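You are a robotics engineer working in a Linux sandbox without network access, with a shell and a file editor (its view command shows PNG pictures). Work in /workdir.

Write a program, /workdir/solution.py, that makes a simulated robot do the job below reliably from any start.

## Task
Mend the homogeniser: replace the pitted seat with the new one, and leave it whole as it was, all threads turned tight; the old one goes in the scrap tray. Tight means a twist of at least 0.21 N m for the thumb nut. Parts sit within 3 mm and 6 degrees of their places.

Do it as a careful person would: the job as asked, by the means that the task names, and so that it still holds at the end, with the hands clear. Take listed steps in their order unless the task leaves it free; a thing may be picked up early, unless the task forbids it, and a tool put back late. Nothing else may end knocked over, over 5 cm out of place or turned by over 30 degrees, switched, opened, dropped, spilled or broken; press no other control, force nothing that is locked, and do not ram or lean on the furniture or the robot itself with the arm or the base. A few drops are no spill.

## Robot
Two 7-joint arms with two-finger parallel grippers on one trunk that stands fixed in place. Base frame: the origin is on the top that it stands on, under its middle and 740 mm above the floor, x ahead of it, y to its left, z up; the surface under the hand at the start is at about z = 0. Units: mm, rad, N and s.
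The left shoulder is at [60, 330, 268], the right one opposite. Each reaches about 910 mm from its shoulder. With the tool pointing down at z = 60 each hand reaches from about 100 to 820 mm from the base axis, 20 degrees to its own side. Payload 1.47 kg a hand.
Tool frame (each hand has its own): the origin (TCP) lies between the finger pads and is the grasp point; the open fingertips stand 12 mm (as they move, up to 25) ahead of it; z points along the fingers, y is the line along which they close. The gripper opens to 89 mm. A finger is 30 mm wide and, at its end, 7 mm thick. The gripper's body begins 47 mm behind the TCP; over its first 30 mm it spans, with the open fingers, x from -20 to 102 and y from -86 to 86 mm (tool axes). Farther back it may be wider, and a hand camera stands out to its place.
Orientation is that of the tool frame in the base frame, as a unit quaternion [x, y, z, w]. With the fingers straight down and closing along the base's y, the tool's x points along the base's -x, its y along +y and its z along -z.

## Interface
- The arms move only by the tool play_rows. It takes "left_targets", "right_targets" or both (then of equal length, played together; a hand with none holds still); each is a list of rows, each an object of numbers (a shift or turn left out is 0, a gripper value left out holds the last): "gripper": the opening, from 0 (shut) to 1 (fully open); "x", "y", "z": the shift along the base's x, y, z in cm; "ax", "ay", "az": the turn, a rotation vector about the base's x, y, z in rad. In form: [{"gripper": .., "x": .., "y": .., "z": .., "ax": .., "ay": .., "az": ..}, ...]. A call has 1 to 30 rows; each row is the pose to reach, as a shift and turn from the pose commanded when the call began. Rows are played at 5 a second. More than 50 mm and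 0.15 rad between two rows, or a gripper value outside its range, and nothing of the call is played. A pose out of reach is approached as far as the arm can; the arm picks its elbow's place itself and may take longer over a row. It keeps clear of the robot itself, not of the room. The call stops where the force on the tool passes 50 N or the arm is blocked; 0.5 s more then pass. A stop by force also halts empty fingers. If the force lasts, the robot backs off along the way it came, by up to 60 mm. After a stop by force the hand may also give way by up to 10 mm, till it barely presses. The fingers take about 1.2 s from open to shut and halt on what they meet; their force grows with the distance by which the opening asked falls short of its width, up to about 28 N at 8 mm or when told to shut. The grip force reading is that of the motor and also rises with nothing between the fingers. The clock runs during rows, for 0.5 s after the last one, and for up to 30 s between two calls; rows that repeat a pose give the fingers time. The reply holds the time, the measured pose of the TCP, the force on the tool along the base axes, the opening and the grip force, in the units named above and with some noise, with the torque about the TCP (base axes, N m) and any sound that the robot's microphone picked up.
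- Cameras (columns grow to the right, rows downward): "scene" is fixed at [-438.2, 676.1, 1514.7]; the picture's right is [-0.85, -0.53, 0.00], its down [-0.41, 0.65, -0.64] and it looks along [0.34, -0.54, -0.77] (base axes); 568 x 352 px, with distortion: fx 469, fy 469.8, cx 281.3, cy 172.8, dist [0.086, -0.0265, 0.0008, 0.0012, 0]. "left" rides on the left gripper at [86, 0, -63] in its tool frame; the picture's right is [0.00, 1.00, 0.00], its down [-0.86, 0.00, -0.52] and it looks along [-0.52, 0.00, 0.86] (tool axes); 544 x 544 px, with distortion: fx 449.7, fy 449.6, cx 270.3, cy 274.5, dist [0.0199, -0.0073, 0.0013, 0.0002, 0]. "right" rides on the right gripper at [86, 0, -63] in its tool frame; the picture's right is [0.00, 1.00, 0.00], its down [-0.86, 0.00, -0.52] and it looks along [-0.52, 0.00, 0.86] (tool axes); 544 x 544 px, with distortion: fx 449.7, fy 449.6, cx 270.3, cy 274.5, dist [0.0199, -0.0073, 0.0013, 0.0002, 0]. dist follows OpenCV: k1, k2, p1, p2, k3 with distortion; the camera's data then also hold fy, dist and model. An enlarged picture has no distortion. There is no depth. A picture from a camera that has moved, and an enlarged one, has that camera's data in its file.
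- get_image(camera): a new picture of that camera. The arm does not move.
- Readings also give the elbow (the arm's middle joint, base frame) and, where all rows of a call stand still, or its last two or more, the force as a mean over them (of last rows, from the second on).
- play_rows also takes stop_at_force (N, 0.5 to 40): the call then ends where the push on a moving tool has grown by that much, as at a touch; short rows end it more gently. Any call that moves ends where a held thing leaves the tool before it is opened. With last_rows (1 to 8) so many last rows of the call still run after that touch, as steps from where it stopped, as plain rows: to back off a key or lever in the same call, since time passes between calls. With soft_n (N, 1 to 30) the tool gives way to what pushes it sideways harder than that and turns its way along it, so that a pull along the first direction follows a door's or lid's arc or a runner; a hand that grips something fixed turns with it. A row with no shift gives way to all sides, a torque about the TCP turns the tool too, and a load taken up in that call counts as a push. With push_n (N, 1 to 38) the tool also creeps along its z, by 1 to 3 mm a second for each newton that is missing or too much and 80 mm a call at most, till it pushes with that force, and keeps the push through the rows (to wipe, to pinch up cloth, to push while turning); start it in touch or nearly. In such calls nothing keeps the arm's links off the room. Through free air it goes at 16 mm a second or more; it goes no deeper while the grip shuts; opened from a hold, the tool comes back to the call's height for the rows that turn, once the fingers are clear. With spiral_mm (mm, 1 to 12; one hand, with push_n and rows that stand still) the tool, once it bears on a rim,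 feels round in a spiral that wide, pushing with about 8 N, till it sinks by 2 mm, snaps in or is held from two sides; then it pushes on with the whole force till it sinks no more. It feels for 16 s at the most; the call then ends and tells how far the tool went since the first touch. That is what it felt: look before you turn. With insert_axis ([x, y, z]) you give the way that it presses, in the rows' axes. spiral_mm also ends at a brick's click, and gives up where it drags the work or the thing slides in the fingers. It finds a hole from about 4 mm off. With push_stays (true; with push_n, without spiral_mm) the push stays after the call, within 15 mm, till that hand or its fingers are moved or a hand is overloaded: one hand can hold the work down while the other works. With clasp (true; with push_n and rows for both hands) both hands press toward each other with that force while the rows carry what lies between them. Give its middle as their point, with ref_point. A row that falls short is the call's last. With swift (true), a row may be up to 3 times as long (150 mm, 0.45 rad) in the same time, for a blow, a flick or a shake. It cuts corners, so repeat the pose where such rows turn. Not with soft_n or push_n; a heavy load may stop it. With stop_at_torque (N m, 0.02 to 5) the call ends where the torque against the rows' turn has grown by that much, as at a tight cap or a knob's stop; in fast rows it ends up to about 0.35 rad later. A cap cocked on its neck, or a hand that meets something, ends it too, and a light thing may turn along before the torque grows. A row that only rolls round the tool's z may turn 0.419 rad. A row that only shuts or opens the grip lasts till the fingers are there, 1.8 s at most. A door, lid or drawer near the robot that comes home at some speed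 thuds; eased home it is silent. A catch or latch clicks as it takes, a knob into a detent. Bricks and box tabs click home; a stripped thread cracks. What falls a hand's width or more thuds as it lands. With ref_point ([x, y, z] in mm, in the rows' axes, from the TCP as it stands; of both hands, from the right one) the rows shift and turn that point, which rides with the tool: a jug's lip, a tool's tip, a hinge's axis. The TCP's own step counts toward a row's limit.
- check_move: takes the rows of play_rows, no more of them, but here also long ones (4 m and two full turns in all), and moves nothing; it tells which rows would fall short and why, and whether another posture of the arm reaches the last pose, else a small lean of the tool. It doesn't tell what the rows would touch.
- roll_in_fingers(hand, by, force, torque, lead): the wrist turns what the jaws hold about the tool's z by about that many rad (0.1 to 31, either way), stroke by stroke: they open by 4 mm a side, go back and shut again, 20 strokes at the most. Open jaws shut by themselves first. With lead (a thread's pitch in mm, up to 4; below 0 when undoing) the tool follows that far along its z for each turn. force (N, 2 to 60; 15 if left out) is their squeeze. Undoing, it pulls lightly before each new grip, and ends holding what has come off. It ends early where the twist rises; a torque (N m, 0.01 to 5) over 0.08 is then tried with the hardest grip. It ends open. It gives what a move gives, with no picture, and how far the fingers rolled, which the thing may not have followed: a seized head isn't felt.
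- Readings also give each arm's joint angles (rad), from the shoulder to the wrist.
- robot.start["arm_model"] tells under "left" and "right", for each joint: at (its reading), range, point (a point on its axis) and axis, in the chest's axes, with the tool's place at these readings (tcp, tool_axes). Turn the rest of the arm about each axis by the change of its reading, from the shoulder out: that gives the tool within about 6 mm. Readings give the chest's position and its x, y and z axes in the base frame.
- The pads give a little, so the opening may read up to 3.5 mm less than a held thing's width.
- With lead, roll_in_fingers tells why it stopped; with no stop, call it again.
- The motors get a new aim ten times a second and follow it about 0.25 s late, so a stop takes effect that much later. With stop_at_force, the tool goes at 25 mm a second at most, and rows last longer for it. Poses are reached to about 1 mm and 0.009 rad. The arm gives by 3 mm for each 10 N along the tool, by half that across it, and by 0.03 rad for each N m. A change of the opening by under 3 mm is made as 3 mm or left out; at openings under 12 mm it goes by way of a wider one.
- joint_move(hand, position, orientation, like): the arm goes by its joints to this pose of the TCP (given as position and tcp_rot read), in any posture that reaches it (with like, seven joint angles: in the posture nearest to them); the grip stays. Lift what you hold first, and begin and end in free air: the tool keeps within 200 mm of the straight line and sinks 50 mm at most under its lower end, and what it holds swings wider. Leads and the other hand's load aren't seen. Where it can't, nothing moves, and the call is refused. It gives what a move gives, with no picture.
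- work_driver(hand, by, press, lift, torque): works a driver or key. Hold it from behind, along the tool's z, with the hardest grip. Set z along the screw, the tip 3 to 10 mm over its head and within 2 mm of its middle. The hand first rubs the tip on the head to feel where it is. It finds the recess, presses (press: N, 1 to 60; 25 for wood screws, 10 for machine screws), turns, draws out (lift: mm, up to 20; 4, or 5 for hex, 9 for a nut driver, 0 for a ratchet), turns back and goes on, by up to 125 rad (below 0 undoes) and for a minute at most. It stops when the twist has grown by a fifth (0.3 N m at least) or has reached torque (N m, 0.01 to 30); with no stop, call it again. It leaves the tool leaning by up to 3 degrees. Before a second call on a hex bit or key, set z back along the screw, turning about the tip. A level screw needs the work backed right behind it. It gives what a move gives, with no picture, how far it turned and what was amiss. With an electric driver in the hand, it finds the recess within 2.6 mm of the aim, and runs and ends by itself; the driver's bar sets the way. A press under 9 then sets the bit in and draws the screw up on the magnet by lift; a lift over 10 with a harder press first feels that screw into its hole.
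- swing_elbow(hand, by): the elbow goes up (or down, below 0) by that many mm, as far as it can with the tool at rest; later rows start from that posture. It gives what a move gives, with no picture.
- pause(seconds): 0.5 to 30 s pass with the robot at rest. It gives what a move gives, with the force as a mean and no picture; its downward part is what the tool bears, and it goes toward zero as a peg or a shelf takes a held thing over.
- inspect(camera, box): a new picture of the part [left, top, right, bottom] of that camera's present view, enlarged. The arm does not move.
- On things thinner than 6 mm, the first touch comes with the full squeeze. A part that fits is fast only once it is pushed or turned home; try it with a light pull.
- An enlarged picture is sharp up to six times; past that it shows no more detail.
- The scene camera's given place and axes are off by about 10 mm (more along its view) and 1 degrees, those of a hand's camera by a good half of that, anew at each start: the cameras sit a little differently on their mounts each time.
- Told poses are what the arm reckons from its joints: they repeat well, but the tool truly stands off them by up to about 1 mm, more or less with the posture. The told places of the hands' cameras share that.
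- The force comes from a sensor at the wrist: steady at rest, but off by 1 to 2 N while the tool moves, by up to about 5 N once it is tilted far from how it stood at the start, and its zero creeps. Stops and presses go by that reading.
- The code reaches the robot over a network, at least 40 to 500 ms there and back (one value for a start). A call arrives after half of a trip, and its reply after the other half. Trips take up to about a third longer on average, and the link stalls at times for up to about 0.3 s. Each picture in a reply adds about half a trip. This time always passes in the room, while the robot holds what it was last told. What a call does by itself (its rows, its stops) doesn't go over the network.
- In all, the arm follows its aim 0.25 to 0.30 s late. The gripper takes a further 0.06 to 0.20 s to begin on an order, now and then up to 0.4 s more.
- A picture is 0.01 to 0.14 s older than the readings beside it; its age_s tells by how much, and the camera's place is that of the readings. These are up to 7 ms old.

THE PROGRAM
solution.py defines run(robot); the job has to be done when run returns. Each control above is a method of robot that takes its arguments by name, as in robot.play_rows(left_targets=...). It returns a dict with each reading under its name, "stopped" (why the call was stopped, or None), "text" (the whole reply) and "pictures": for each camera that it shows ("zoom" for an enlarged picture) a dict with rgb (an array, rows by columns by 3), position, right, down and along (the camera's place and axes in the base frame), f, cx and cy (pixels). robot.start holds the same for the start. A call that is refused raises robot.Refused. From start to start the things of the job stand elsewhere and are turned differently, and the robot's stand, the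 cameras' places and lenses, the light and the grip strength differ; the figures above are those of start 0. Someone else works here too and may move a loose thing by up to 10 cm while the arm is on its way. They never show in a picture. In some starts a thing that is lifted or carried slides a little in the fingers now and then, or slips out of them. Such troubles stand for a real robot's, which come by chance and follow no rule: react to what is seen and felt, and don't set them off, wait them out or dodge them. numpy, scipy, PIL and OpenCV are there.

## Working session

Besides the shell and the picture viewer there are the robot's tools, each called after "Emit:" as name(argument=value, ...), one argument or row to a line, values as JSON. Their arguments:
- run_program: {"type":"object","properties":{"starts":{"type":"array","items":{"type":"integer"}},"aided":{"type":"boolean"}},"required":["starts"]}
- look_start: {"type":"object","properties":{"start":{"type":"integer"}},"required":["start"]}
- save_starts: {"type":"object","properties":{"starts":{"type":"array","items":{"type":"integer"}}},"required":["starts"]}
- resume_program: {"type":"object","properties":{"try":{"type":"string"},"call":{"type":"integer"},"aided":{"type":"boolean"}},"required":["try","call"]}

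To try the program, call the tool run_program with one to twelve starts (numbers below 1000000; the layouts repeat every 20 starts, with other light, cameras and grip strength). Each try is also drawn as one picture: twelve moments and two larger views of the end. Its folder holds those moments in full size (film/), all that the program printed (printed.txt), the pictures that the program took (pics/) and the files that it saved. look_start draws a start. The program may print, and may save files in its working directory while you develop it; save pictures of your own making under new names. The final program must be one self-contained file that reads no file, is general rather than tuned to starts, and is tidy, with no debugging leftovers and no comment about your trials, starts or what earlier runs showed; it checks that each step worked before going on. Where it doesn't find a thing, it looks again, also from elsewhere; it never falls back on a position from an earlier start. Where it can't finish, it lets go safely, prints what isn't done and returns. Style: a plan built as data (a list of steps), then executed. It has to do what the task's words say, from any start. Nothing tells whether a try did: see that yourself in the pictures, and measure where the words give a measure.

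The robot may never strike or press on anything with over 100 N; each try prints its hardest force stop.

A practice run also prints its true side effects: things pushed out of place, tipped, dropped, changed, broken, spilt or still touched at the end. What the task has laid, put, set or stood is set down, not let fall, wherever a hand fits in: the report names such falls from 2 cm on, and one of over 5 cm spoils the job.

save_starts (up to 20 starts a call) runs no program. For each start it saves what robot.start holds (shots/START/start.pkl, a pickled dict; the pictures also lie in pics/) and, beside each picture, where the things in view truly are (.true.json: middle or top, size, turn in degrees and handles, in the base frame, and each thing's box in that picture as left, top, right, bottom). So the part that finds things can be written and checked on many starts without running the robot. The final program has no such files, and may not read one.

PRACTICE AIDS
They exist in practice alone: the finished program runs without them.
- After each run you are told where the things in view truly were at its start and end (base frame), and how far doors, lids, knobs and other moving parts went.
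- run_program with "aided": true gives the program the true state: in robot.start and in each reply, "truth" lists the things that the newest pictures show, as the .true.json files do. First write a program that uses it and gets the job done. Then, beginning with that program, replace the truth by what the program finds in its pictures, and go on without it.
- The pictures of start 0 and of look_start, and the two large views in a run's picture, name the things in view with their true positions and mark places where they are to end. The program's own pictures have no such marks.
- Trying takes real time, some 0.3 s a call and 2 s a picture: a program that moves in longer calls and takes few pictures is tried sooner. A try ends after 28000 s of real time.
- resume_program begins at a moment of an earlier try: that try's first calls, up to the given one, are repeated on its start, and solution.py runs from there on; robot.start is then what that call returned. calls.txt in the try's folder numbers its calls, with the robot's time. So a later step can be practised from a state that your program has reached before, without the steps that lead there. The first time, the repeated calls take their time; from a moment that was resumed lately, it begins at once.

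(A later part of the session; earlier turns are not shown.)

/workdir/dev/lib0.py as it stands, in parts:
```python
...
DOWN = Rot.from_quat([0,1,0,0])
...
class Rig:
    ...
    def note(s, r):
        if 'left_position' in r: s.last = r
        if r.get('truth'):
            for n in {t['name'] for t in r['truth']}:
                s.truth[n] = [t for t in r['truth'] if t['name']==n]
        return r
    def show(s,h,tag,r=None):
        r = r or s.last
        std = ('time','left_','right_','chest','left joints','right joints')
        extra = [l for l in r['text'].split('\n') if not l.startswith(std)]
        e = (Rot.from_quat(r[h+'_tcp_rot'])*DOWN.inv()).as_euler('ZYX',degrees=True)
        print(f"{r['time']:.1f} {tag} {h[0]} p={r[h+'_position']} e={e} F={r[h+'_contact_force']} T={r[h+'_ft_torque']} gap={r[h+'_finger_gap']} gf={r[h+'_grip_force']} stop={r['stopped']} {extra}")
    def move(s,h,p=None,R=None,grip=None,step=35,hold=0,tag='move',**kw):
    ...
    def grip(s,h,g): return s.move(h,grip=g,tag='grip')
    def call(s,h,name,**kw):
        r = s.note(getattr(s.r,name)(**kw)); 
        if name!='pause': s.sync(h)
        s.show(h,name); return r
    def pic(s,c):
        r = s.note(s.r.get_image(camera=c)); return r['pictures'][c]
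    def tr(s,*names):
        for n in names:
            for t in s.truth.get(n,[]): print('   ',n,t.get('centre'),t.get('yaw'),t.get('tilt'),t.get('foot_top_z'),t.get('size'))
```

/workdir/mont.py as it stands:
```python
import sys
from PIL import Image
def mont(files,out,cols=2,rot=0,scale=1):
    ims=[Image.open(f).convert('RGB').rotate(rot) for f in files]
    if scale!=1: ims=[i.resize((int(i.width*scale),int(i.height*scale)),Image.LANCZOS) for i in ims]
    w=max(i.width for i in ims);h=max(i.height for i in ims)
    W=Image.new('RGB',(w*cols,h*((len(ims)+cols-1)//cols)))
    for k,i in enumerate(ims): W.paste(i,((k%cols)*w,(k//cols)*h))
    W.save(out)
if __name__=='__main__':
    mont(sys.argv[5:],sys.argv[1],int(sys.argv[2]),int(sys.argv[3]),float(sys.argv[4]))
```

```bash
cd /workdir; D=$(ls -d runs/* | tail -1); cat $D/printed.txt | grep -v "^left_\|^chest"; ls $D/pics
```

```text
2.6 move l p=[299.4, 299.7, 329.6] e=[ 0.    0.   -0.23] F=[0.0, 0.4, 0.7] T=[-0.07, 0.0, 0.01] gap=88.8 gf=0.0 stop=None []
7.2 move r p=[224.5, -81.9, 330.7] e=[ 0.23  0.   -0.23] F=[-0.1, 0.2, 0.0] T=[-0.02, -0.03, -0.01] gap=48.8 gf=0.1 stop=None []
9.0 move r p=[223.6, -80.6, 285.7] e=[ 0.23  0.   -0.34] F=[-0.1, 0.1, 0.1] T=[-0.02, -0.01, 0.0] gap=48.8 gf=0.0 stop=None ["right hand out of reach, approached as far as the arm can: row 2 (row 2: the arm would meet the robot's body; short by 20.0 mm and 0.0 rad)"]
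time: 9.0
right_position: [223.6, -80.6, 285.7]
right_tcp_rot: [-0.002, 1.0, -0.003, 0.0]
right_contact_force: [-0.1, 0.1, 0.1]
right_ft_torque: [-0.02, -0.01, 0.0]
right_finger_gap: 48.8
right_grip_force: 0.0
right_joint angles: [-1.728, -2.021, 0.169, 2.135, 0.944, 2.951, 2.272]
right_elbow: [114.1, -49.1, 187.0]
right hand out of reach, approached as far as the arm can: row 2 (row 2: the arm would meet the robot's body; short by 20.0 mm and 0.0 rad)
right joints allow a turn about the tool's z of: [0.175, 0.0]
11.7 move l p=[259.9, 212.8, 237.3] e=[-59.59 -32.33  -9.09] F=[0.9, -0.5, 0.5] T=[0.09, 0.12, -0.06] gap=88.8 gf=0.1 stop=None ['left hand out of reach, approached as far as the arm can: row 10 (row 10: joint 2, 7 at its end (1 is at the shoulder); short by 11.0 mm and 0.105 rad)']
12.6 move r p=[223.7, -80.7, 285.8] e=[ 0.23 -0.11 -0.23] F=[-0.1, 0.2, 0.1] T=[-0.03, -0.02, 0.01] gap=48.8 gf=0.0 stop=None ["right hand out of reach, approached as far as the arm can: row 1 (row 1: the arm would meet the robot's body; short by 9.0 mm and 0.0 rad)"]
14.3 grip r p=[223.7, -80.7, 285.7] e=[ 0.23 -0.11 -0.23] F=[-0.1, 0.1, 0.1] T=[-0.02, -0.02, 0.01] gap=0.0 gf=17.6 stop=None []
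15.4 pause r p=[223.7, -80.7, 285.8] e=[ 0.23 -0.11 -0.23] F=[-0.2, 0.2, 0.1] T=[-0.03, -0.03, 0.01] gap=0.0 gf=18.1 stop=None []
17.7 roll_in_fingers r p=[223.7, -80.7, 285.7] e=[ 0.23 -0.11 -0.23] F=[0.0, 0.1, 0.2] T=[-0.02, -0.01, 0.01] gap=0.0 gf=18.4 stop=the jaws are shut, and hold nothing ['fingers rolled: 0.0', 'strokes: 0', 'stopped: the jaws are shut, and hold nothing']
time: 17.7
right_position: [223.7, -80.7, 285.7]
right_tcp_rot: [-0.002, 1.0, -0.002, 0.001]
right_contact_force: [0.0, 0.1, 0.2]
right_mean force: [-0.07, 0.15, 0.14]
right_ft_torque: [-0.02, -0.01, 0.01]
right_finger_gap: 0.0
right_grip_force: 18.4
right_joint angles: [-1.728, -2.019, 0.169, 2.135, 0.944, 2.951, 2.272]
right_elbow: [114.1, -49.1, 187.0]
fingers rolled: 0.0
strokes: 0
stopped: the jaws are shut, and hold nothing
dict_keys(['stopped', 'text', 'time', 'left_position', 'left_tcp_rot', 'left_contact_force', 'left_mean force', 'left_ft_torque', 'left_finger_gap', 'left_grip_force', 'left_joint angles', 'left_elbow', 'right_position', 'right_tcp_rot', 'right_contact_force', 'right_mean force', 'right_ft_torque', 'right_finger_gap', 'right_grip_force', 'right_joint angles', 'right_elbow', 'chest position', 'chest axes', 'fingers rolled', 'strokes', 'truth', 'pictures'])
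    thumb nut [224.0, -81.0, 114.0] -91.0 0 [106.0, 123.0] [30.0, 30.0, 17.0]
    thumb nut [222.0, -161.0, 114.0] -91.0 0 [106.0, 123.0] [30.0, 30.0, 17.0]
    yoke [223.0, -121.0, 100.0] -91.0 0 [94.0, 106.0] [106.0, 26.0, 12.0]
19.9 roll_in_fingers r p=[223.7, -80.7, 285.8] e=[ 0.23 -0.11 -0.23] F=[0.0, 0.2, 0.1] T=[-0.03, -0.01, 0.01] gap=0.0 gf=18.3 stop=the jaws are shut, and hold nothing ['fingers rolled: 0.0', 'strokes: 0', 'stopped: the jaws are shut, and hold nothing']
    thumb nut [224.0, -81.0, 114.0] -91.0 0 [106.0, 123.0] [30.0, 30.0, 17.0]
    thumb nut [222.0, -161.0, 114.0] -91.0 0 [106.0, 123.0] [30.0, 30.0, 17.0]
    yoke [223.0, -121.0, 100.0] -91.0 0 [94.0, 106.0] [106.0, 26.0, 12.0]
000_left.json
000_left.png
000_right.json
000_right.png
000_scene.json
000_scene.png
005_right.json
005_right.png
007_left.json
007_left.png
010_left.json
010_left.png
011_right.json
011_right.png
014_left.json
014_left.png
015_right.json
015_right.png
018_left.json
018_left.png
020_left.json
020_left.png
```

View /workdir/runs/003_start6/film.png

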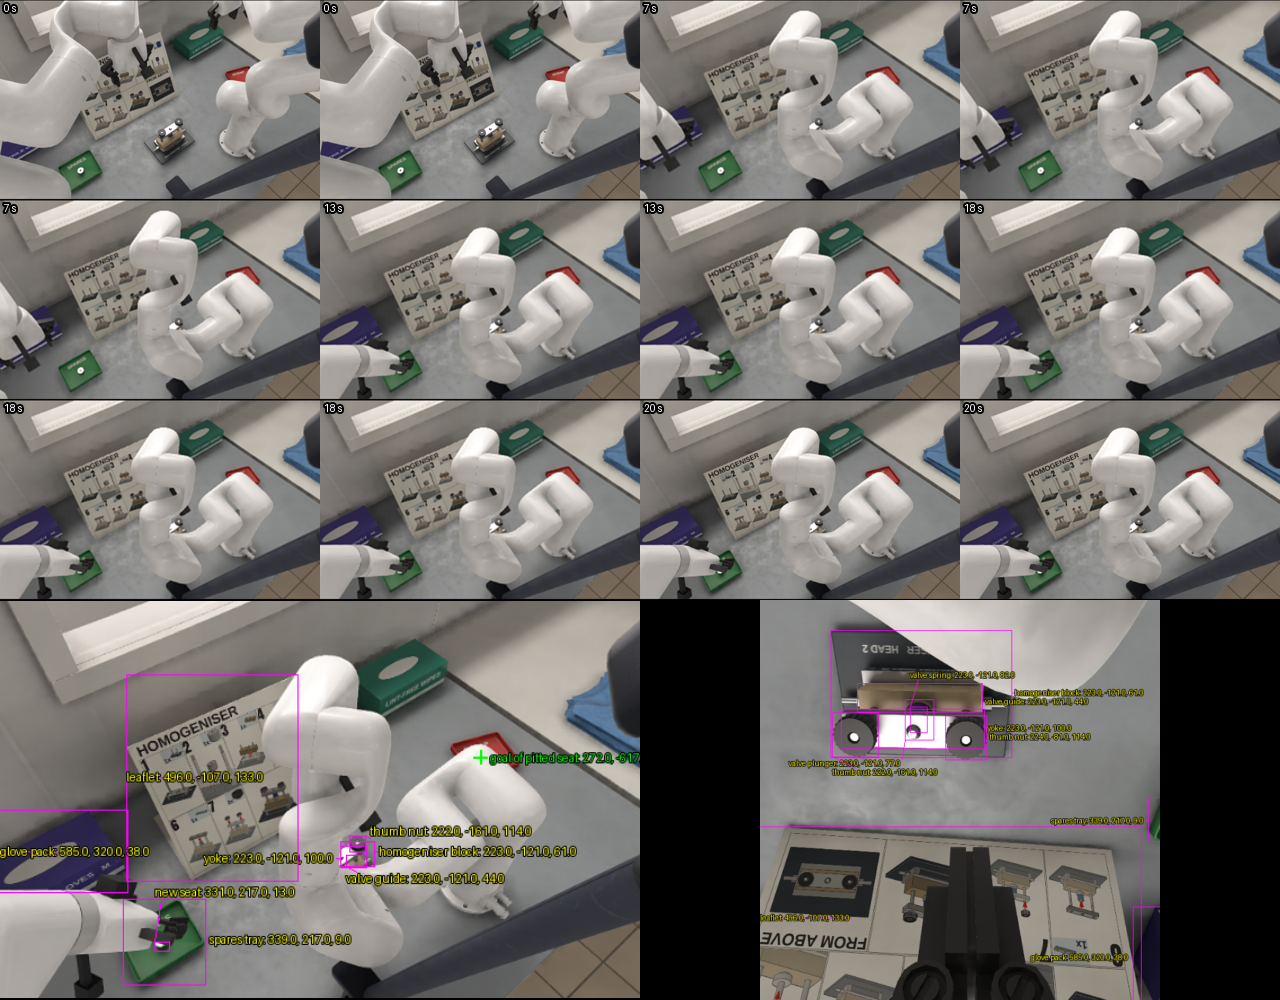

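```bash
cd /workdir; python3 -c "
import pickle
for s in range(20):
    d=pickle.load(open(f'shots/{s}/start.pkl','rb'))
    print(s,d['left_joint angles'],d['left_elbow'],'|',d['right_joint angles'],d['right_elbow'],d['chest position'])
"
```

```text
0 [0.536, 0.213, 0.222, 1.597, -0.047, 1.335, -2.377] [151.0, 262.8, 544.0] | [-1.058, -0.51, 0.48, 2.098, 0.23, 1.508, 2.498] [30.9, -229.0, 546.0] [-0.0, 0.1, 268.0]
1 [0.684, 0.042, 0.14, 1.539, -0.005, 1.56, -2.32] [105.0, 284.0, 559.0] | [-1.059, -0.426, 0.443, 2.105, 0.18, 1.426, 2.464] [41.9, -251.0, 555.1] [-0.1, 0.1, 268.1]
2 [0.852, -0.086, 0.094, 1.681, 0.009, 1.548, -2.194] [73.9, 305.7, 564.0] | [-1.044, -0.534, 0.428, 2.169, 0.209, 1.47, 2.445] [24.8, -226.0, 545.0] [0.1, 0.1, 268.1]
3 [0.607, 0.199, 0.129, 1.628, -0.026, 1.314, -2.402] [146.2, 261.9, 544.8] | [-0.848, -0.703, 0.48, 2.258, 0.304, 1.529, 2.658] [-24.0, -199.0, 522.0] [0.2, -0.1, 267.8]
4 [0.752, 0.04, 0.084, 1.772, -0.003, 1.33, -2.304] [103.9, 283.1, 559.3] | [-0.913, -0.428, 0.225, 2.094, 0.094, 1.464, 2.424] [23.0, -264.1, 555.9] [0.1, -0.1, 268.0]
5 [0.86, -0.298, -0.199, 1.962, -0.058, 1.471, -2.468] [44.0, 364.9, 563.0] | [1.096, -0.557, -0.433, 2.136, -0.223, 1.52, -2.407] [27.1, -442.1, 541.9] [0.0, 0.1, 267.9]
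6 [0.627, -0.101, 0.3, 1.691, 0.03, 1.548, -2.217] [66.9, 305.9, 565.1] | [-0.923, -0.641, 0.337, 2.129, 0.199, 1.623, 2.503] [-8.1, -212.1, 533.0] [0.1, 0.1, 268.0]
7 [0.62, 0.216, 0.127, 1.632, -0.028, 1.295, -2.389] [148.9, 258.1, 543.0] | [-0.925, -0.82, 0.469, 2.241, 0.337, 1.658, 2.583] [-31.0, -169.9, 501.8] [0.1, 0.0, 267.9]
8 [-0.899, -0.457, 0.291, 2.175, 0.131, 1.408, 2.484] [19.1, 255.1, 553.0] | [0.712, 0.045, 0.117, 1.574, -0.005, 1.52, -2.313] [105.0, -283.0, 558.0] [0.0, 0.2, 267.9]
9 [0.644, 0.051, 0.201, 1.78, -0.01, 1.312, -2.292] [106.9, 281.9, 557.9] | [-1.026, -0.295, 0.398, 1.861, 0.112, 1.555, 2.496] [56.9, -286.0, 562.1] [0.0, 0.0, 268.1]
10 [0.686, 0.14, 0.225, 1.637, -0.031, 1.368, -2.224] [123.1, 262.9, 550.8] | [-1.026, -0.422, 0.382, 2.187, 0.159, 1.353, 2.433] [38.0, -255.0, 555.3] [0.0, 0.1, 268.0]
11 [0.977, -0.775, -0.532, 2.159, -0.365, 1.677, -2.602] [-14.0, 488.1, 509.1] | [0.682, -0.22, -0.01, 2.054, -0.003, 1.307, -2.47] [50.0, -337.9, 564.9] [-0.0, 0.1, 268.1]
12 [0.433, 0.157, 0.284, 1.646, -0.045, 1.346, -2.419] [141.0, 276.9, 550.0] | [-0.93, -0.707, 0.625, 2.267, 0.391, 1.487, 2.677] [-9.9, -185.3, 519.0] [0.1, 0.1, 268.0]
13 [1.127, -0.81, -0.639, 2.243, -0.447, 1.595, -2.501] [9.9, 509.0, 501.0] | [0.679, -0.223, -0.01, 1.991, -0.003, 1.374, -2.473] [50.0, -338.9, 565.0] [-0.2, -0.1, 268.1]
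14 [-1.726, -0.3, 0.487, 1.939, 0.14, 1.471, 1.869] [90.9, 292.0, 562.1] | [0.518, 0.12, 0.157, 1.51, -0.021, 1.513, -2.466] [131.1, -279.9, 553.0] [0.1, 0.1, 268.0]
15 [-0.77, -0.34, 0.265, 2.124, 0.094, 1.351, 2.604] [34.0, 285.0, 561.0] | [0.543, 0.176, 0.182, 1.527, -0.031, 1.442, -2.416] [141.9, -269.0, 548.2] [-0.1, -0.1, 268.1]
16 [0.909, -0.042, 0.066, 1.632, 0.002, 1.552, -2.164] [82.0, 295.8, 562.9] | [-1.0, -0.447, 0.3, 1.991, 0.129, 1.581, 2.416] [29.0, -252.9, 554.0] [0.1, -0.0, 267.9]
17 [0.806, -0.199, -0.112, 2.044, -0.024, 1.293, -2.438] [59.2, 339.1, 566.0] | [1.253, -0.927, -0.67, 2.218, -0.527, 1.712, -2.414] [25.9, -538.8, 477.1] [-0.0, 0.1, 268.1]
18 [-0.77, -0.658, 0.44, 2.311, 0.264, 1.443, 2.693] [-26.0, 216.0, 529.0] | [0.546, 0.166, 0.171, 1.634, -0.03, 1.346, -2.421] [140.0, -270.8, 548.0] [0.1, -0.0, 268.0]
19 [1.07, -0.599, -0.433, 2.227, -0.241, 1.471, -2.41] [19.1, 451.1, 536.9] | [1.038, -0.201, -0.527, 2.072, -0.105, 1.244, -2.588] [75.9, -355.1, 564.0] [0.1, 0.0, 268.1]
```

```bash
cd /workdir; cat >> dev/lib0.py <<'E'
SH = {'left':np.array([60.,330.]),'right':np.array([60.,-330.])}
def wrap(a): return (a+180)%360-180
def bearing(h,p): return np.degrees(np.arctan2(p[1]-SH[h][1],p[0]-SH[h][0]))
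def psi_of(R):
    x=R.apply([1,0,0]); return np.degrees(np.arctan2(x[1],x[0]))
def Rpsi(psi,tilt=0): return Rot.from_euler('z',psi+180,degrees=True)*DOWN*Rot.from_euler('y',tilt,degrees=True)
def go(s,h,p,psi,grip=None,tilt=0,tilt0=0):
    p0,R0=s.cmd[h]; p=np.array(p,float)
    j7=np.degrees(s.last[h+'_joint angles'][6])*(1 if h=='left' else -1)
    psi0=psi_of(R0)
    rho0=j7+wrap(psi0-bearing(h,p0)-j7); rho1=wrap(psi-bearing(h,p))
    dpsi=rho1-rho0+wrap(bearing(h,p)-bearing(h,p0))
    k=int(np.ceil(max(abs(dpsi),1)/150))
    for i in range(1,k+1):
        r=s.move(h,p0+(p-p0)*i/k,Rpsi(psi0+dpsi*i/k,tilt0+(tilt-tilt0)*i/k),grip=grip,tag='go')
    print('      q',r[h+'_joint angles'],r[h+'_elbow'])
    return r
Rig.go=go
E
cat > dev/e1.py <<'E'
def run(robot):
    g = Rig(robot)
    B = np.array(g.truth['homogeniser block'][0]['centre']); yaw = g.truth['homogeniser block'][0]['yaw']
    nuts = [np.array(t['centre']) for t in g.truth['thumb nut']]
    h='right'
    g.go('left',[330,250,350],-90)
    g.go(h,[330,-400,380],0)
    g.go(h,[nuts[1][0],nuts[1][1],330],yaw+180,grip=0.55)
    g.go(h,[nuts[1][0],nuts[1][1],170],yaw+180)
    g.pic(h)
    g.go('left',[340,0,200],-10,tilt=-25)
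    g.go('left',[340,-100,200],0,tilt=-25,tilt0=-25)
    g.pic('left')
    g.move(h,[nuts[1][0],nuts[1][1],133],step=10,stop_at_force=5)
    g.pic('left'); g.pic(h)
    g.grip(h,0.0)
    g.call(h,'pause',seconds=0.5)
    g.pic('left'); g.pic(h)
    r=g.call(h,'roll_in_fingers',hand=h,by=-6.28,force=30,lead=-1.25)
    g.pic('left'); g.tr('thumb nut','yoke')
    r=g.call(h,'roll_in_fingers',hand=h,by=-12.56,force=30,lead=-1.25)
    g.pic('left'); g.tr('thumb nut','yoke')
E
sed -i 's/\[340,0,200\],-10,tilt=-25/[340,0,300],-10,tilt=0/; s/g.go(.left.,\[340,-100,200\],0,tilt=-25,tilt0=-25)/g.go("left",[300,60,170],-290+360,tilt=0)/' dev/e1.py
python3 - <<'E'
s=open('/workdir/dev/e1.py').read()
s=s.replace("""    g.go('left',[340,0,300],-10,tilt=0)
    g.go("left",[300,60,170],-290+360,tilt=0)
""","""    g.go('left',[330,100,300],40,tilt=0)
    g.go("left",[330,0,190],55,tilt=-25)
""")
open('/workdir/dev/e1.py','w').write(s)
E
cat dev/lib0.py dev/e1.py > solution.py; grep -n "g.go" dev/e1.py; cat > last.sh <<'E'
D=$(ls -d /workdir/runs/* | sort -t/ -k4 -n | tail -1); echo $D; cat $D/printed.txt; ls $D/pics | grep png | tr '\n' ' '
E
```

```text
6:    g.go('left',[330,250,350],-90)
7:    g.go(h,[330,-400,380],0)
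8:    g.go(h,[nuts[1][0],nuts[1][1],330],yaw+180,grip=0.55)
9:    g.go(h,[nuts[1][0],nuts[1][1],170],yaw+180)
11:    g.go('left',[330,100,300],40,tilt=0)
12:    g.go("left",[330,0,190],55,tilt=-25)
```

Emit:
run_program(
  starts=[6],
  aided=true,
)

```text
start 6: the program ran to its end; ended at 136 s after 20 calls; force stops 0; side effects: none; picture: runs/004_start6/film.png
truly, at the start (base frame, mm): homogeniser block middle [223.0, -121.0, 61.0], turned -91.0 degrees; new seat middle [331.0, 217.0, 13.0], turned -93.0 degrees; valve guide middle [223.0, -121.0, 44.0], turned -91.0 degrees; valve plunger middle [223.0, -121.0, 77.0], turned -91.0 degrees; yoke middle [223.0, -121.0, 100.0], turned -91.0 degrees; thumb nut middle [224.0, -81.0, 114.0], turned -91.0 degrees; thumb nut middle [222.0, -161.0, 114.0], turned -91.0 degrees; scrap top [272.0, -617.0, 4.0], turned -109.0 degrees; leaflet middle [496.0, -107.0, 133.0], turned -94.0 degrees; scrap tray middle [272.0, -617.0, 9.0], turned -109.0 degrees
truly, at the end (base frame, mm): homogeniser block middle [223.0, -121.0, 61.0], turned -91.0 degrees; valve guide middle [223.0, -121.0, 44.0], turned -91.0 degrees; valve plunger middle [223.0, -121.0, 77.0], turned -91.0 degrees; valve spring middle [223.0, -121.0, 82.0], turned -91.0 degrees; yoke middle [224.0, -121.0, 100.0], turned -91.0 degrees; thumb nut middle [224.0, -81.0, 114.0], turned -91.0 degrees; thumb nut middle [222.0, -161.0, 118.0], turned -93.0 degrees; scrap top [272.0, -617.0, 4.0], turned -109.0 degrees; leaflet middle [496.0, -107.0, 133.0], turned -94.0 degrees; spares tray middle [339.0, 217.0, 9.0], turned -93.0 degrees; glove pack middle [585.0, 320.0, 38.0], turned -90.0 degrees
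None []
      q [0.209, -0.668, 0.049, 2.272, 0.035, 1.536, -1.325] [-78.2, 357.1, 529.8]
6.1 go r p=[331.3, -423.4, 380.3] e=[89.84  0.    0.  ] F=[0.0, 0.0, 0.3] T=[0.0, 0.0, 0.0] gap=88.8 gf=0.1 stop=None []
9.1 go r p=[329.8, -400.3, 379.8] e=[-179.89    0.23    0.  ] F=[-0.1, 0.1, 0.0] T=[-0.01, -0.03, 0.0] gap=88.8 gf=0.0 stop=None []
      q [-0.056, -0.661, -0.126, 2.176, -0.077, 1.62, -0.161] [-79.2, -328.9, 530.9]
12.1 go r p=[221.6, -160.5, 330.5] e=[-90.97  -0.4    0.08] F=[0.0, 0.2, 0.3] T=[-0.03, -0.01, 0.0] gap=48.8 gf=0.1 stop=None []
      q [0.581, -0.857, 0.141, 2.419, 0.099, 1.576, -0.881] [-101.1, -427.0, 499.1]
13.7 go r p=[221.6, -161.4, 169.7] e=[-90.97  -0.32   0.  ] F=[-0.1, 0.2, -0.4] T=[-0.02, -0.02, -0.01] gap=48.8 gf=0.1 stop=None []
      q [0.614, -0.845, 0.192, 2.873, 0.155, 1.114, -0.88] [-97.0, -428.1, 500.8]
17.8 go l p=[330.7, 100.3, 299.6] e=[-140.01   -0.03   -0.25] F=[0.3, -0.2, 0.3] T=[0.03, 0.04, 0.0] gap=88.8 gf=0.0 stop=None []
      q [-0.319, -0.646, 0.778, 2.217, 0.438, 1.436, 0.981] [-68.0, 249.0, 524.1]
19.4 go l p=[329.4, -0.6, 190.3] e=[-125.    -25.21   -0.36] F=[0.4, -0.2, 0.3] T=[0.03, 0.04, -0.03] gap=88.8 gf=0.0 stop=None []
      q [-0.422, -0.232, 1.059, 2.304, 0.74, 1.089, 1.182] [40.0, 271.0, 559.1]
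21.5 move r p=[221.7, -161.7, 133.0] e=[-90.97  -0.24   0.08] F=[0.0, 0.2, 0.3] T=[-0.03, -0.01, 0.01] gap=48.8 gf=0.0 stop=None []
23.1 grip r p=[222.4, -161.9, 133.2] e=[-91.13  -0.32   0.17] F=[2.6, -0.4, 0.3] T=[-0.02, -0.04, 0.01] gap=30.0 gf=27.4 stop=None []
24.2 pause r p=[222.4, -161.9, 133.2] e=[-91.13  -0.32   0.17] F=[2.6, -0.3, 0.3] T=[-0.05, -0.06, 0.0] gap=30.0 gf=28.2 stop=None []
69.3 roll_in_fingers r p=[222.3, -161.4, 134.1] e=[-91.78  -0.32   0.33] F=[0.2, 0.3, 0.1] T=[-0.04, 0.02, 0.0] gap=44.8 gf=0.0 stop=None ['fingers rolled: -6.283', 'strokes: 5']
    thumb nut [224.0, -81.0, 114.0] -91.0 0 [106.0, 123.0] [30.0, 30.0, 17.0]
    thumb nut [222.0, -161.0, 116.0] -92.0 0 [107.0, 124.0] [30.0, 30.0, 17.0]
    yoke [224.0, -121.0, 100.0] -91.0 0 [94.0, 106.0] [106.0, 26.0, 12.0]
135.5 roll_in_fingers r p=[222.2, -161.2, 136.5] e=[-92.2   -0.88   0.75] F=[0.0, 0.2, 0.2] T=[-0.03, 0.0, 0.0] gap=44.8 gf=0.1 stop=None ['fingers rolled: -12.566', 'strokes: 6']
    thumb nut [224.0, -81.0, 114.0] -91.0 0 [106.0, 123.0] [30.0, 30.0, 17.0]
    thumb nut [222.0, -161.0, 118.0] -93.0 0 [110.0, 127.0] [30.0, 30.0, 17.0]
    yoke [224.0, -121.0, 100.0] -91.0 0 [94.0, 106.0] [106.0, 26.0, 12.0]
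```

```bash
cd /workdir; sh last.sh
```

```text
/workdir/runs/004_start6
3.1 go l p=[329.7, 250.1, 349.6] e=[89.92  0.24 -0.08] F=[0.3, -0.3, 0.0] T=[0.05, 0.04, 0.0] gap=88.8 gf=0.0 stop=None []
      q [0.209, -0.668, 0.049, 2.272, 0.035, 1.536, -1.325] [-78.2, 357.1, 529.8]
6.1 go r p=[331.3, -423.4, 380.3] e=[89.84  0.    0.  ] F=[0.0, 0.0, 0.3] T=[0.0, 0.0, 0.0] gap=88.8 gf=0.1 stop=None []
9.1 go r p=[329.8, -400.3, 379.8] e=[-179.89    0.23    0.  ] F=[-0.1, 0.1, 0.0] T=[-0.01, -0.03, 0.0] gap=88.8 gf=0.0 stop=None []
      q [-0.056, -0.661, -0.126, 2.176, -0.077, 1.62, -0.161] [-79.2, -328.9, 530.9]
12.1 go r p=[221.6, -160.5, 330.5] e=[-90.97  -0.4    0.08] F=[0.0, 0.2, 0.3] T=[-0.03, -0.01, 0.0] gap=48.8 gf=0.1 stop=None []
      q [0.581, -0.857, 0.141, 2.419, 0.099, 1.576, -0.881] [-101.1, -427.0, 499.1]
13.7 go r p=[221.6, -161.4, 169.7] e=[-90.97  -0.32   0.  ] F=[-0.1, 0.2, -0.4] T=[-0.02, -0.02, -0.01] gap=48.8 gf=0.1 stop=None []
      q [0.614, -0.845, 0.192, 2.873, 0.155, 1.114, -0.88] [-97.0, -428.1, 500.8]
17.8 go l p=[330.7, 100.3, 299.6] e=[-140.01   -0.03   -0.25] F=[0.3, -0.2, 0.3] T=[0.03, 0.04, 0.0] gap=88.8 gf=0.0 stop=None []
      q [-0.319, -0.646, 0.778, 2.217, 0.438, 1.436, 0.981] [-68.0, 249.0, 524.1]
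19.4 go l p=[329.4, -0.6, 190.3] e=[-125.    -25.21   -0.36] F=[0.4, -0.2, 0.3] T=[0.03, 0.04, -0.03] gap=88.8 gf=0.0 stop=None []
      q [-0.422, -0.232, 1.059, 2.304, 0.74, 1.089, 1.182] [40.0, 271.0, 559.1]
21.5 move r p=[221.7, -161.7, 133.0] e=[-90.97  -0.24   0.08] F=[0.0, 0.2, 0.3] T=[-0.03, -0.01, 0.01] gap=48.8 gf=0.0 stop=None []
23.1 grip r p=[222.4, -161.9, 133.2] e=[-91.13  -0.32   0.17] F=[2.6, -0.4, 0.3] T=[-0.02, -0.04, 0.01] gap=30.0 gf=27.4 stop=None []
24.2 pause r p=[222.4, -161.9, 133.2] e=[-91.13  -0.32   0.17] F=[2.6, -0.3, 0.3] T=[-0.05, -0.06, 0.0] gap=30.0 gf=28.2 stop=None []
69.3 roll_in_fingers r p=[222.3, -161.4, 134.1] e=[-91.78  -0.32   0.33] F=[0.2, 0.3, 0.1] T=[-0.04, 0.02, 0.0] gap=44.8 gf=0.0 stop=None ['fingers rolled: -6.283', 'strokes: 5']
    thumb nut [224.0, -81.0, 114.0] -91.0 0 [106.0, 123.0] [30.0, 30.0, 17.0]
    thumb nut [222.0, -161.0, 116.0] -92.0 0 [107.0, 124.0] [30.0, 30.0, 17.0]
    yoke [224.0, -121.0, 100.0] -91.0 0 [94.0, 106.0] [106.0, 26.0, 12.0]
135.5 roll_in_fingers r p=[222.2, -161.2, 136.5] e=[-92.2   -0.88   0.75] F=[0.0, 0.2, 0.2] T=[-0.03, 0.0, 0.0] gap=44.8 gf=0.1 stop=None ['fingers rolled: -12.566', 'strokes: 6']
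    thumb nut [224.0, -81.0, 114.0] -91.0 0 [106.0, 123.0] [30.0, 30.0, 17.0]
    thumb nut [222.0, -161.0, 118.0] -93.0 0 [110.0, 127.0] [30.0, 30.0, 17.0]
    yoke [224.0, -121.0, 100.0] -91.0 0 [94.0, 106.0] [106.0, 26.0, 12.0]
000_left.png 000_right.png 000_scene.png 008_right.png 012_left.png 014_left.png 015_right.png 019_left.png 020_right.png 023_left.png 026_left.png 
```

```bash
cd /workdir; P=runs/004_start6/pics; python3 mont.py pics/a.png 3 180 1 $P/008_right.png $P/012_left.png $P/014_left.png $P/015_right.png $P/019_left.png $P/020_right.png
```

```text
(no output)
```

View /workdir/pics/a.png

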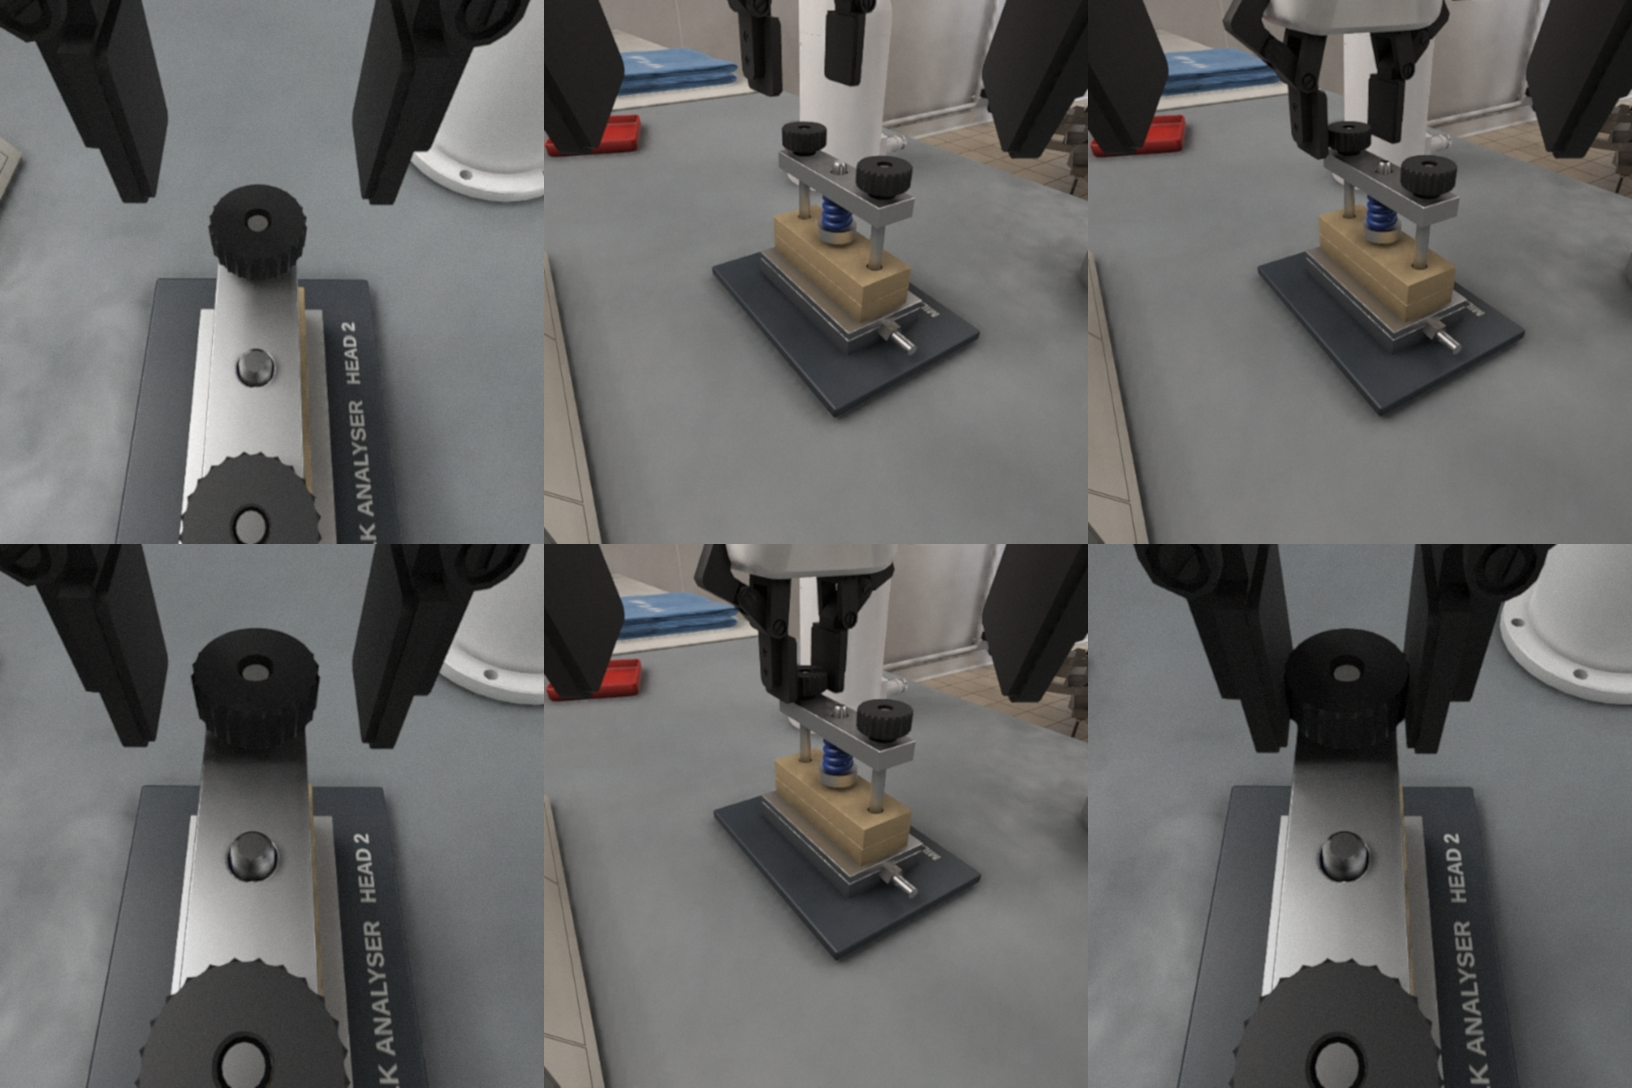

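```bash
cd /workdir; cat > dev/e2.py <<'E'
def run(robot):
    g = Rig(robot); h='right'
    for i in range(4):
        r=g.call(h,'roll_in_fingers',hand=h,by=-18.85,force=15,lead=-1.25)
        g.pic('left'); g.tr('thumb nut','yoke')
        if r['stopped']: break
    g.pic(h)
    g.call(h,'pause',seconds=0.5)
    p=g.cmd[h][0]
    g.move(h,p+[0,0,20],step=5)
    g.pic('left'); g.tr('thumb nut','yoke');g.pic(h)
E
cat dev/lib0.py dev/e2.py > solution.py
```

```text
(no output)
```

Emit:
resume_program(
  try="004_start6",
  call=20,
  aided=true,
)

```text
start 6: the program ran to its end; ended at 237 s after 9 calls; force stops 0; side effects: hg nut1 is still touched; picture: runs/005_start6/film.png
truly, at the start (base frame, mm): homogeniser block middle [223.0, -121.0, 61.0], turned -91.0 degrees; new seat middle [331.0, 217.0, 13.0], turned -93.0 degrees; valve guide middle [223.0, -121.0, 44.0], turned -91.0 degrees; valve plunger middle [223.0, -121.0, 77.0], turned -91.0 degrees; yoke middle [223.0, -121.0, 100.0], turned -91.0 degrees; thumb nut middle [224.0, -81.0, 114.0], turned -91.0 degrees; thumb nut middle [222.0, -161.0, 114.0], turned -91.0 degrees; scrap top [272.0, -617.0, 4.0], turned -109.0 degrees; leaflet middle [496.0, -107.0, 133.0], turned -94.0 degrees; scrap tray middle [272.0, -617.0, 9.0], turned -109.0 degrees
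truly, at the end (base frame, mm): homogeniser block middle [223.0, -121.0, 61.0], turned -91.0 degrees; valve guide middle [223.0, -121.0, 44.0], turned -91.0 degrees; valve plunger middle [223.0, -121.0, 77.0], turned -91.0 degrees; valve spring middle [223.0, -121.0, 82.0], turned -91.0 degrees; yoke middle [224.0, -121.0, 100.0], turned -91.0 degrees; thumb nut middle [224.0, -81.0, 114.0], turned -91.0 degrees; thumb nut middle [222.0, -162.0, 147.0], turned 77.0 degrees; scrap top [272.0, -617.0, 4.0], turned -109.0 degrees; leaflet middle [496.0, -107.0, 133.0], turned -94.0 degrees; spares tray middle [339.0, 217.0, 9.0], turned -93.0 degrees; glove pack middle [585.0, 320.0, 38.0], turned -90.0 degrees
202.2 roll_in_fingers r p=[222.3, -160.7, 139.0] e=[78.23 -0.21 -0.47] F=[0.0, 0.2, 0.2] T=[-0.03, 0.0, 0.0] gap=44.8 gf=0.0 stop=None ['fingers rolled: -15.533', 'strokes: 6']
    thumb nut [224.0, -81.0, 114.0] -91.0 0 [106.0, 123.0] [30.0, 30.0, 17.0]
    thumb nut [222.0, -161.0, 121.0] 77.0 0 [113.0, 130.0] [30.0, 30.0, 17.0]
    yoke [224.0, -121.0, 100.0] -91.0 0 [94.0, 106.0] [106.0, 26.0, 12.0]
233.7 roll_in_fingers r p=[221.9, -161.9, 144.7] e=[78.23 -0.52 -0.27] F=[-0.3, 0.0, -0.1] T=[0.0, -0.05, 0.0] gap=30.0 gf=28.8 stop=it has come off its thread and is still held ['fingers rolled: -6.283', 'strokes: 3', 'stopped: it has come off its thread and is still held']
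    thumb nut [224.0, -81.0, 114.0] -91.0 0 [106.0, 123.0] [30.0, 30.0, 17.0]
    thumb nut [222.0, -162.0, 127.0] 77.0 1 [118.0, 136.0] [30.0, 30.0, 17.0]
    yoke [224.0, -121.0, 100.0] -91.0 0 [94.0, 106.0] [106.0, 26.0, 12.0]
235.0 pause r p=[221.9, -161.9, 144.7] e=[78.23 -0.52 -0.27] F=[-0.3, 0.0, -0.1] T=[0.0, -0.04, 0.0] gap=30.0 gf=28.1 stop=None []
236.4 move r p=[222.0, -162.1, 164.7] e=[78.23 -0.61 -0.34] F=[-0.3, 0.1, -0.3] T=[-0.02, -0.04, 0.0] gap=30.0 gf=28.0 stop=None []
    thumb nut [224.0, -81.0, 114.0] -91.0 0 [106.0, 123.0] [30.0, 30.0, 17.0]
    thumb nut [222.0, -162.0, 147.0] 77.0 1 [138.0, 156.0] [30.0, 30.0, 17.0]
    yoke [224.0, -121.0, 100.0] -91.0 0 [94.0, 106.0] [106.0, 26.0, 12.0]
```

```bash
cd /workdir; sh last.sh
```

```text
/workdir/runs/005_start6
202.2 roll_in_fingers r p=[222.3, -160.7, 139.0] e=[78.23 -0.21 -0.47] F=[0.0, 0.2, 0.2] T=[-0.03, 0.0, 0.0] gap=44.8 gf=0.0 stop=None ['fingers rolled: -15.533', 'strokes: 6']
    thumb nut [224.0, -81.0, 114.0] -91.0 0 [106.0, 123.0] [30.0, 30.0, 17.0]
    thumb nut [222.0, -161.0, 121.0] 77.0 0 [113.0, 130.0] [30.0, 30.0, 17.0]
    yoke [224.0, -121.0, 100.0] -91.0 0 [94.0, 106.0] [106.0, 26.0, 12.0]
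233.7 roll_in_fingers r p=[221.9, -161.9, 144.7] e=[78.23 -0.52 -0.27] F=[-0.3, 0.0, -0.1] T=[0.0, -0.05, 0.0] gap=30.0 gf=28.8 stop=it has come off its thread and is still held ['fingers rolled: -6.283', 'strokes: 3', 'stopped: it has come off its thread and is still held']
    thumb nut [224.0, -81.0, 114.0] -91.0 0 [106.0, 123.0] [30.0, 30.0, 17.0]
    thumb nut [222.0, -162.0, 127.0] 77.0 1 [118.0, 136.0] [30.0, 30.0, 17.0]
    yoke [224.0, -121.0, 100.0] -91.0 0 [94.0, 106.0] [106.0, 26.0, 12.0]
235.0 pause r p=[221.9, -161.9, 144.7] e=[78.23 -0.52 -0.27] F=[-0.3, 0.0, -0.1] T=[0.0, -0.04, 0.0] gap=30.0 gf=28.1 stop=None []
236.4 move r p=[222.0, -162.1, 164.7] e=[78.23 -0.61 -0.34] F=[-0.3, 0.1, -0.3] T=[-0.02, -0.04, 0.0] gap=30.0 gf=28.0 stop=None []
    thumb nut [224.0, -81.0, 114.0] -91.0 0 [106.0, 123.0] [30.0, 30.0, 17.0]
    thumb nut [222.0, -162.0, 147.0] 77.0 1 [138.0, 156.0] [30.0, 30.0, 17.0]
    yoke [224.0, -121.0, 100.0] -91.0 0 [94.0, 106.0] [106.0, 26.0, 12.0]
027_left.png 030_left.png 033_left.png 034_right.png 037_left.png 038_right.png 
```

```bash
cd /workdir; cat > dev/e3.py <<'E'
def run(robot):
    g = Rig(robot); h='right'
    g.go('left',[330,60,230],55,tilt=-25,tilt0=-25)
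    g.go(h,[330,-330,165],89)
    g.move(h,[330,-330,40])
    g.move(h,[330,-330,20],step=2,stop_at_force=3)
    g.call(h,'pause',seconds=0.5)
    g.grip(h,0.55)
    g.move(h,[330,-330,80])
    g.pic(h); g.tr('thumb nut')
    g.move(h,[330,-330,170])
    N=np.array([223.7,-81.,133])
    g.go(h,N+[0,0,37],89)
    g.move(h,N,step=10)
    g.grip(h,0)
    g.call(h,'pause',seconds=0.5)
    # own strokes
    def stroke(turn,lead,openg=0.45):
        n=int(np.ceil(abs(turn)/0.4))
        rows=[dict(az=turn*k/n, z=lead*k/n/10) for k in range(1,n+1)]
        rows+=[dict(az=turn,z=lead/10)]
        r=g.note(robot.play_rows(right_targets=rows)); g.show(h,'turn')
    g.grip(h,0.45)
    stroke(-1.5,0)
    for i in range(9):
        g.grip(h,0)
        stroke(3.0,0.6)
        g.grip(h,0.45)
        stroke(-3.0,0)
    stroke(1.5,0)
    g.pic('left'); g.tr('thumb nut','yoke')
    for i in range(3):
        r=g.call(h,'roll_in_fingers',hand=h,by=-15,force=15,lead=-1.25)
        if r['stopped']: break
    g.pic('left'); g.tr('thumb nut','yoke')
    g.move(h,g.cmd[h][0]+[0,0,25],step=5)
    g.pic('left'); g.tr('thumb nut','yoke')
E
cat dev/lib0.py dev/e3.py > solution.py
```

```text
(no output)
```

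Emit:
resume_program(
  try="005_start6",
  call=29,
  aided=true,
)

```text
start 6: the program ran to its end; ended at 382 s after 58 calls; force stops 0; side effects: hg nut0 is still touched; picture: runs/006_start6/film.png
truly, at the start (base frame, mm): homogeniser block middle [223.0, -121.0, 61.0], turned -91.0 degrees; new seat middle [331.0, 217.0, 13.0], turned -93.0 degrees; valve guide middle [223.0, -121.0, 44.0], turned -91.0 degrees; valve plunger middle [223.0, -121.0, 77.0], turned -91.0 degrees; yoke middle [223.0, -121.0, 100.0], turned -91.0 degrees; thumb nut middle [224.0, -81.0, 114.0], turned -91.0 degrees; thumb nut middle [222.0, -161.0, 114.0], turned -91.0 degrees; scrap top [272.0, -617.0, 4.0], turned -109.0 degrees; leaflet middle [496.0, -107.0, 133.0], turned -94.0 degrees; scrap tray middle [272.0, -617.0, 9.0], turned -109.0 degrees
truly, at the end (base frame, mm): homogeniser block middle [223.0, -121.0, 61.0], turned -91.0 degrees; new seat middle [331.0, 217.0, 13.0], turned -93.0 degrees; valve guide middle [223.0, -121.0, 44.0], turned -91.0 degrees; valve plunger middle [223.0, -121.0, 77.0], turned -91.0 degrees; valve spring middle [223.0, -121.0, 82.0], turned -91.0 degrees; yoke middle [224.0, -121.0, 100.0], turned -91.0 degrees; thumb nut middle [224.0, -81.0, 152.0], turned 2.0 degrees; thumb nut middle [330.0, -330.0, 9.0], turned -92.0 degrees; scrap top [272.0, -617.0, 4.0], turned -109.0 degrees; leaflet middle [496.0, -107.0, 133.0], turned -94.0 degrees; spares tray middle [339.0, 217.0, 9.0], turned -93.0 degrees; glove pack middle [585.0, 320.0, 38.0], turned -90.0 degrees
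93 -0.22  0.24] F=[-0.3, -0.1, -0.1] T=[0.01, -0.04, 0.01] gap=40.4 gf=0.0 stop=None []
313.4 turn r p=[223.8, -80.2, 137.1] e=[-177.14   -0.12    0.23] F=[-0.3, 0.1, 0.1] T=[-0.01, -0.06, 0.01] gap=40.4 gf=0.0 stop=None []
314.6 grip r p=[223.7, -81.1, 137.1] e=[-177.14   -0.24    0.45] F=[-0.3, -2.6, 0.9] T=[-0.07, -0.05, 0.01] gap=28.4 gf=27.3 stop=None []
317.0 turn r p=[224.1, -81.1, 137.5] e=[-5.27 -0.34  0.13] F=[1.9, -2.2, 0.1] T=[-0.01, -0.07, -0.02] gap=28.0 gf=28.1 stop=None []
318.2 grip r p=[223.2, -80.4, 137.5] e=[-5.27 -0.34  0.13] F=[-0.4, -0.1, -0.1] T=[0.02, -0.06, 0.0] gap=40.0 gf=0.0 stop=None []
320.6 turn r p=[223.6, -80.6, 137.4] e=[-177.02   -0.23    0.22] F=[-0.2, 0.0, 0.0] T=[0.01, -0.03, 0.0] gap=40.0 gf=0.0 stop=None []
322.0 grip r p=[223.8, -81.2, 138.5] e=[-177.02   -0.24    0.34] F=[-0.1, -1.9, 0.4] T=[-0.03, -0.03, -0.02] gap=28.8 gf=27.7 stop=None []
324.6 turn r p=[224.3, -81.3, 139.0] e=[-5.16 -0.22  0.12] F=[1.9, -3.5, 0.7] T=[0.0, -0.08, -0.02] gap=28.8 gf=27.9 stop=None []
326.2 grip r p=[224.5, -81.0, 139.1] e=[-5.04 -0.22  0.24] F=[-0.4, 0.0, -0.1] T=[0.0, -0.06, 0.0] gap=39.6 gf=0.0 stop=None []
328.6 turn r p=[223.7, -80.2, 138.6] e=[-177.25   -0.11   -0.  ] F=[-0.4, 0.0, 0.1] T=[0.0, -0.07, 0.0] gap=39.6 gf=0.0 stop=None []
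330.1 turn r p=[223.4, -80.3, 138.5] e=[-90.97   0.     0.16] F=[-0.4, 0.0, 0.1] T=[0.0, -0.06, 0.01] gap=39.6 gf=0.0 stop=None []
    thumb nut [224.0, -81.0, 120.0] 12.0 0 [111.0, 128.0] [30.0, 30.0, 17.0]
    thumb nut [330.0, -330.0, 9.0] -92.0 0 [0.0, 17.0] [30.0, 30.0, 17.0]
    yoke [224.0, -121.0, 100.0] -91.0 0 [94.0, 106.0] [106.0, 26.0, 12.0]
380.2 roll_in_fingers r p=[224.0, -81.2, 146.1] e=[78.88 -0.38  0.28] F=[-0.4, 0.0, -0.1] T=[0.01, -0.06, 0.0] gap=29.2 gf=28.3 stop=it has come off its thread and is still held ['fingers rolled: -12.392', 'strokes: 5', 'stopped: it has come off its thread and is still held']
    thumb nut [224.0, -82.0, 127.0] 2.0 0 [118.0, 135.0] [30.0, 30.0, 17.0]
    thumb nut [330.0, -330.0, 9.0] -92.0 0 [0.0, 17.0] [30.0, 30.0, 17.0]
    yoke [224.0, -121.0, 100.0] -91.0 0 [94.0, 106.0] [106.0, 26.0, 12.0]
381.9 move r p=[223.9, -80.9, 171.0] e=[78.88 -0.29  0.35] F=[-0.5, 0.0, 0.0] T=[0.01, -0.08, -0.01] gap=29.2 gf=28.0 stop=None []
    thumb nut [224.0, -81.0, 152.0] 2.0 0 [143.0, 160.0] [30.0, 30.0, 17.0]
    thumb nut [330.0, -330.0, 9.0] -92.0 0 [0.0, 17.0] [30.0, 30.0, 17.0]
    yoke [224.0, -121.0, 100.0] -91.0 0 [94.0, 106.0] [106.0, 26.0, 12.0]
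```

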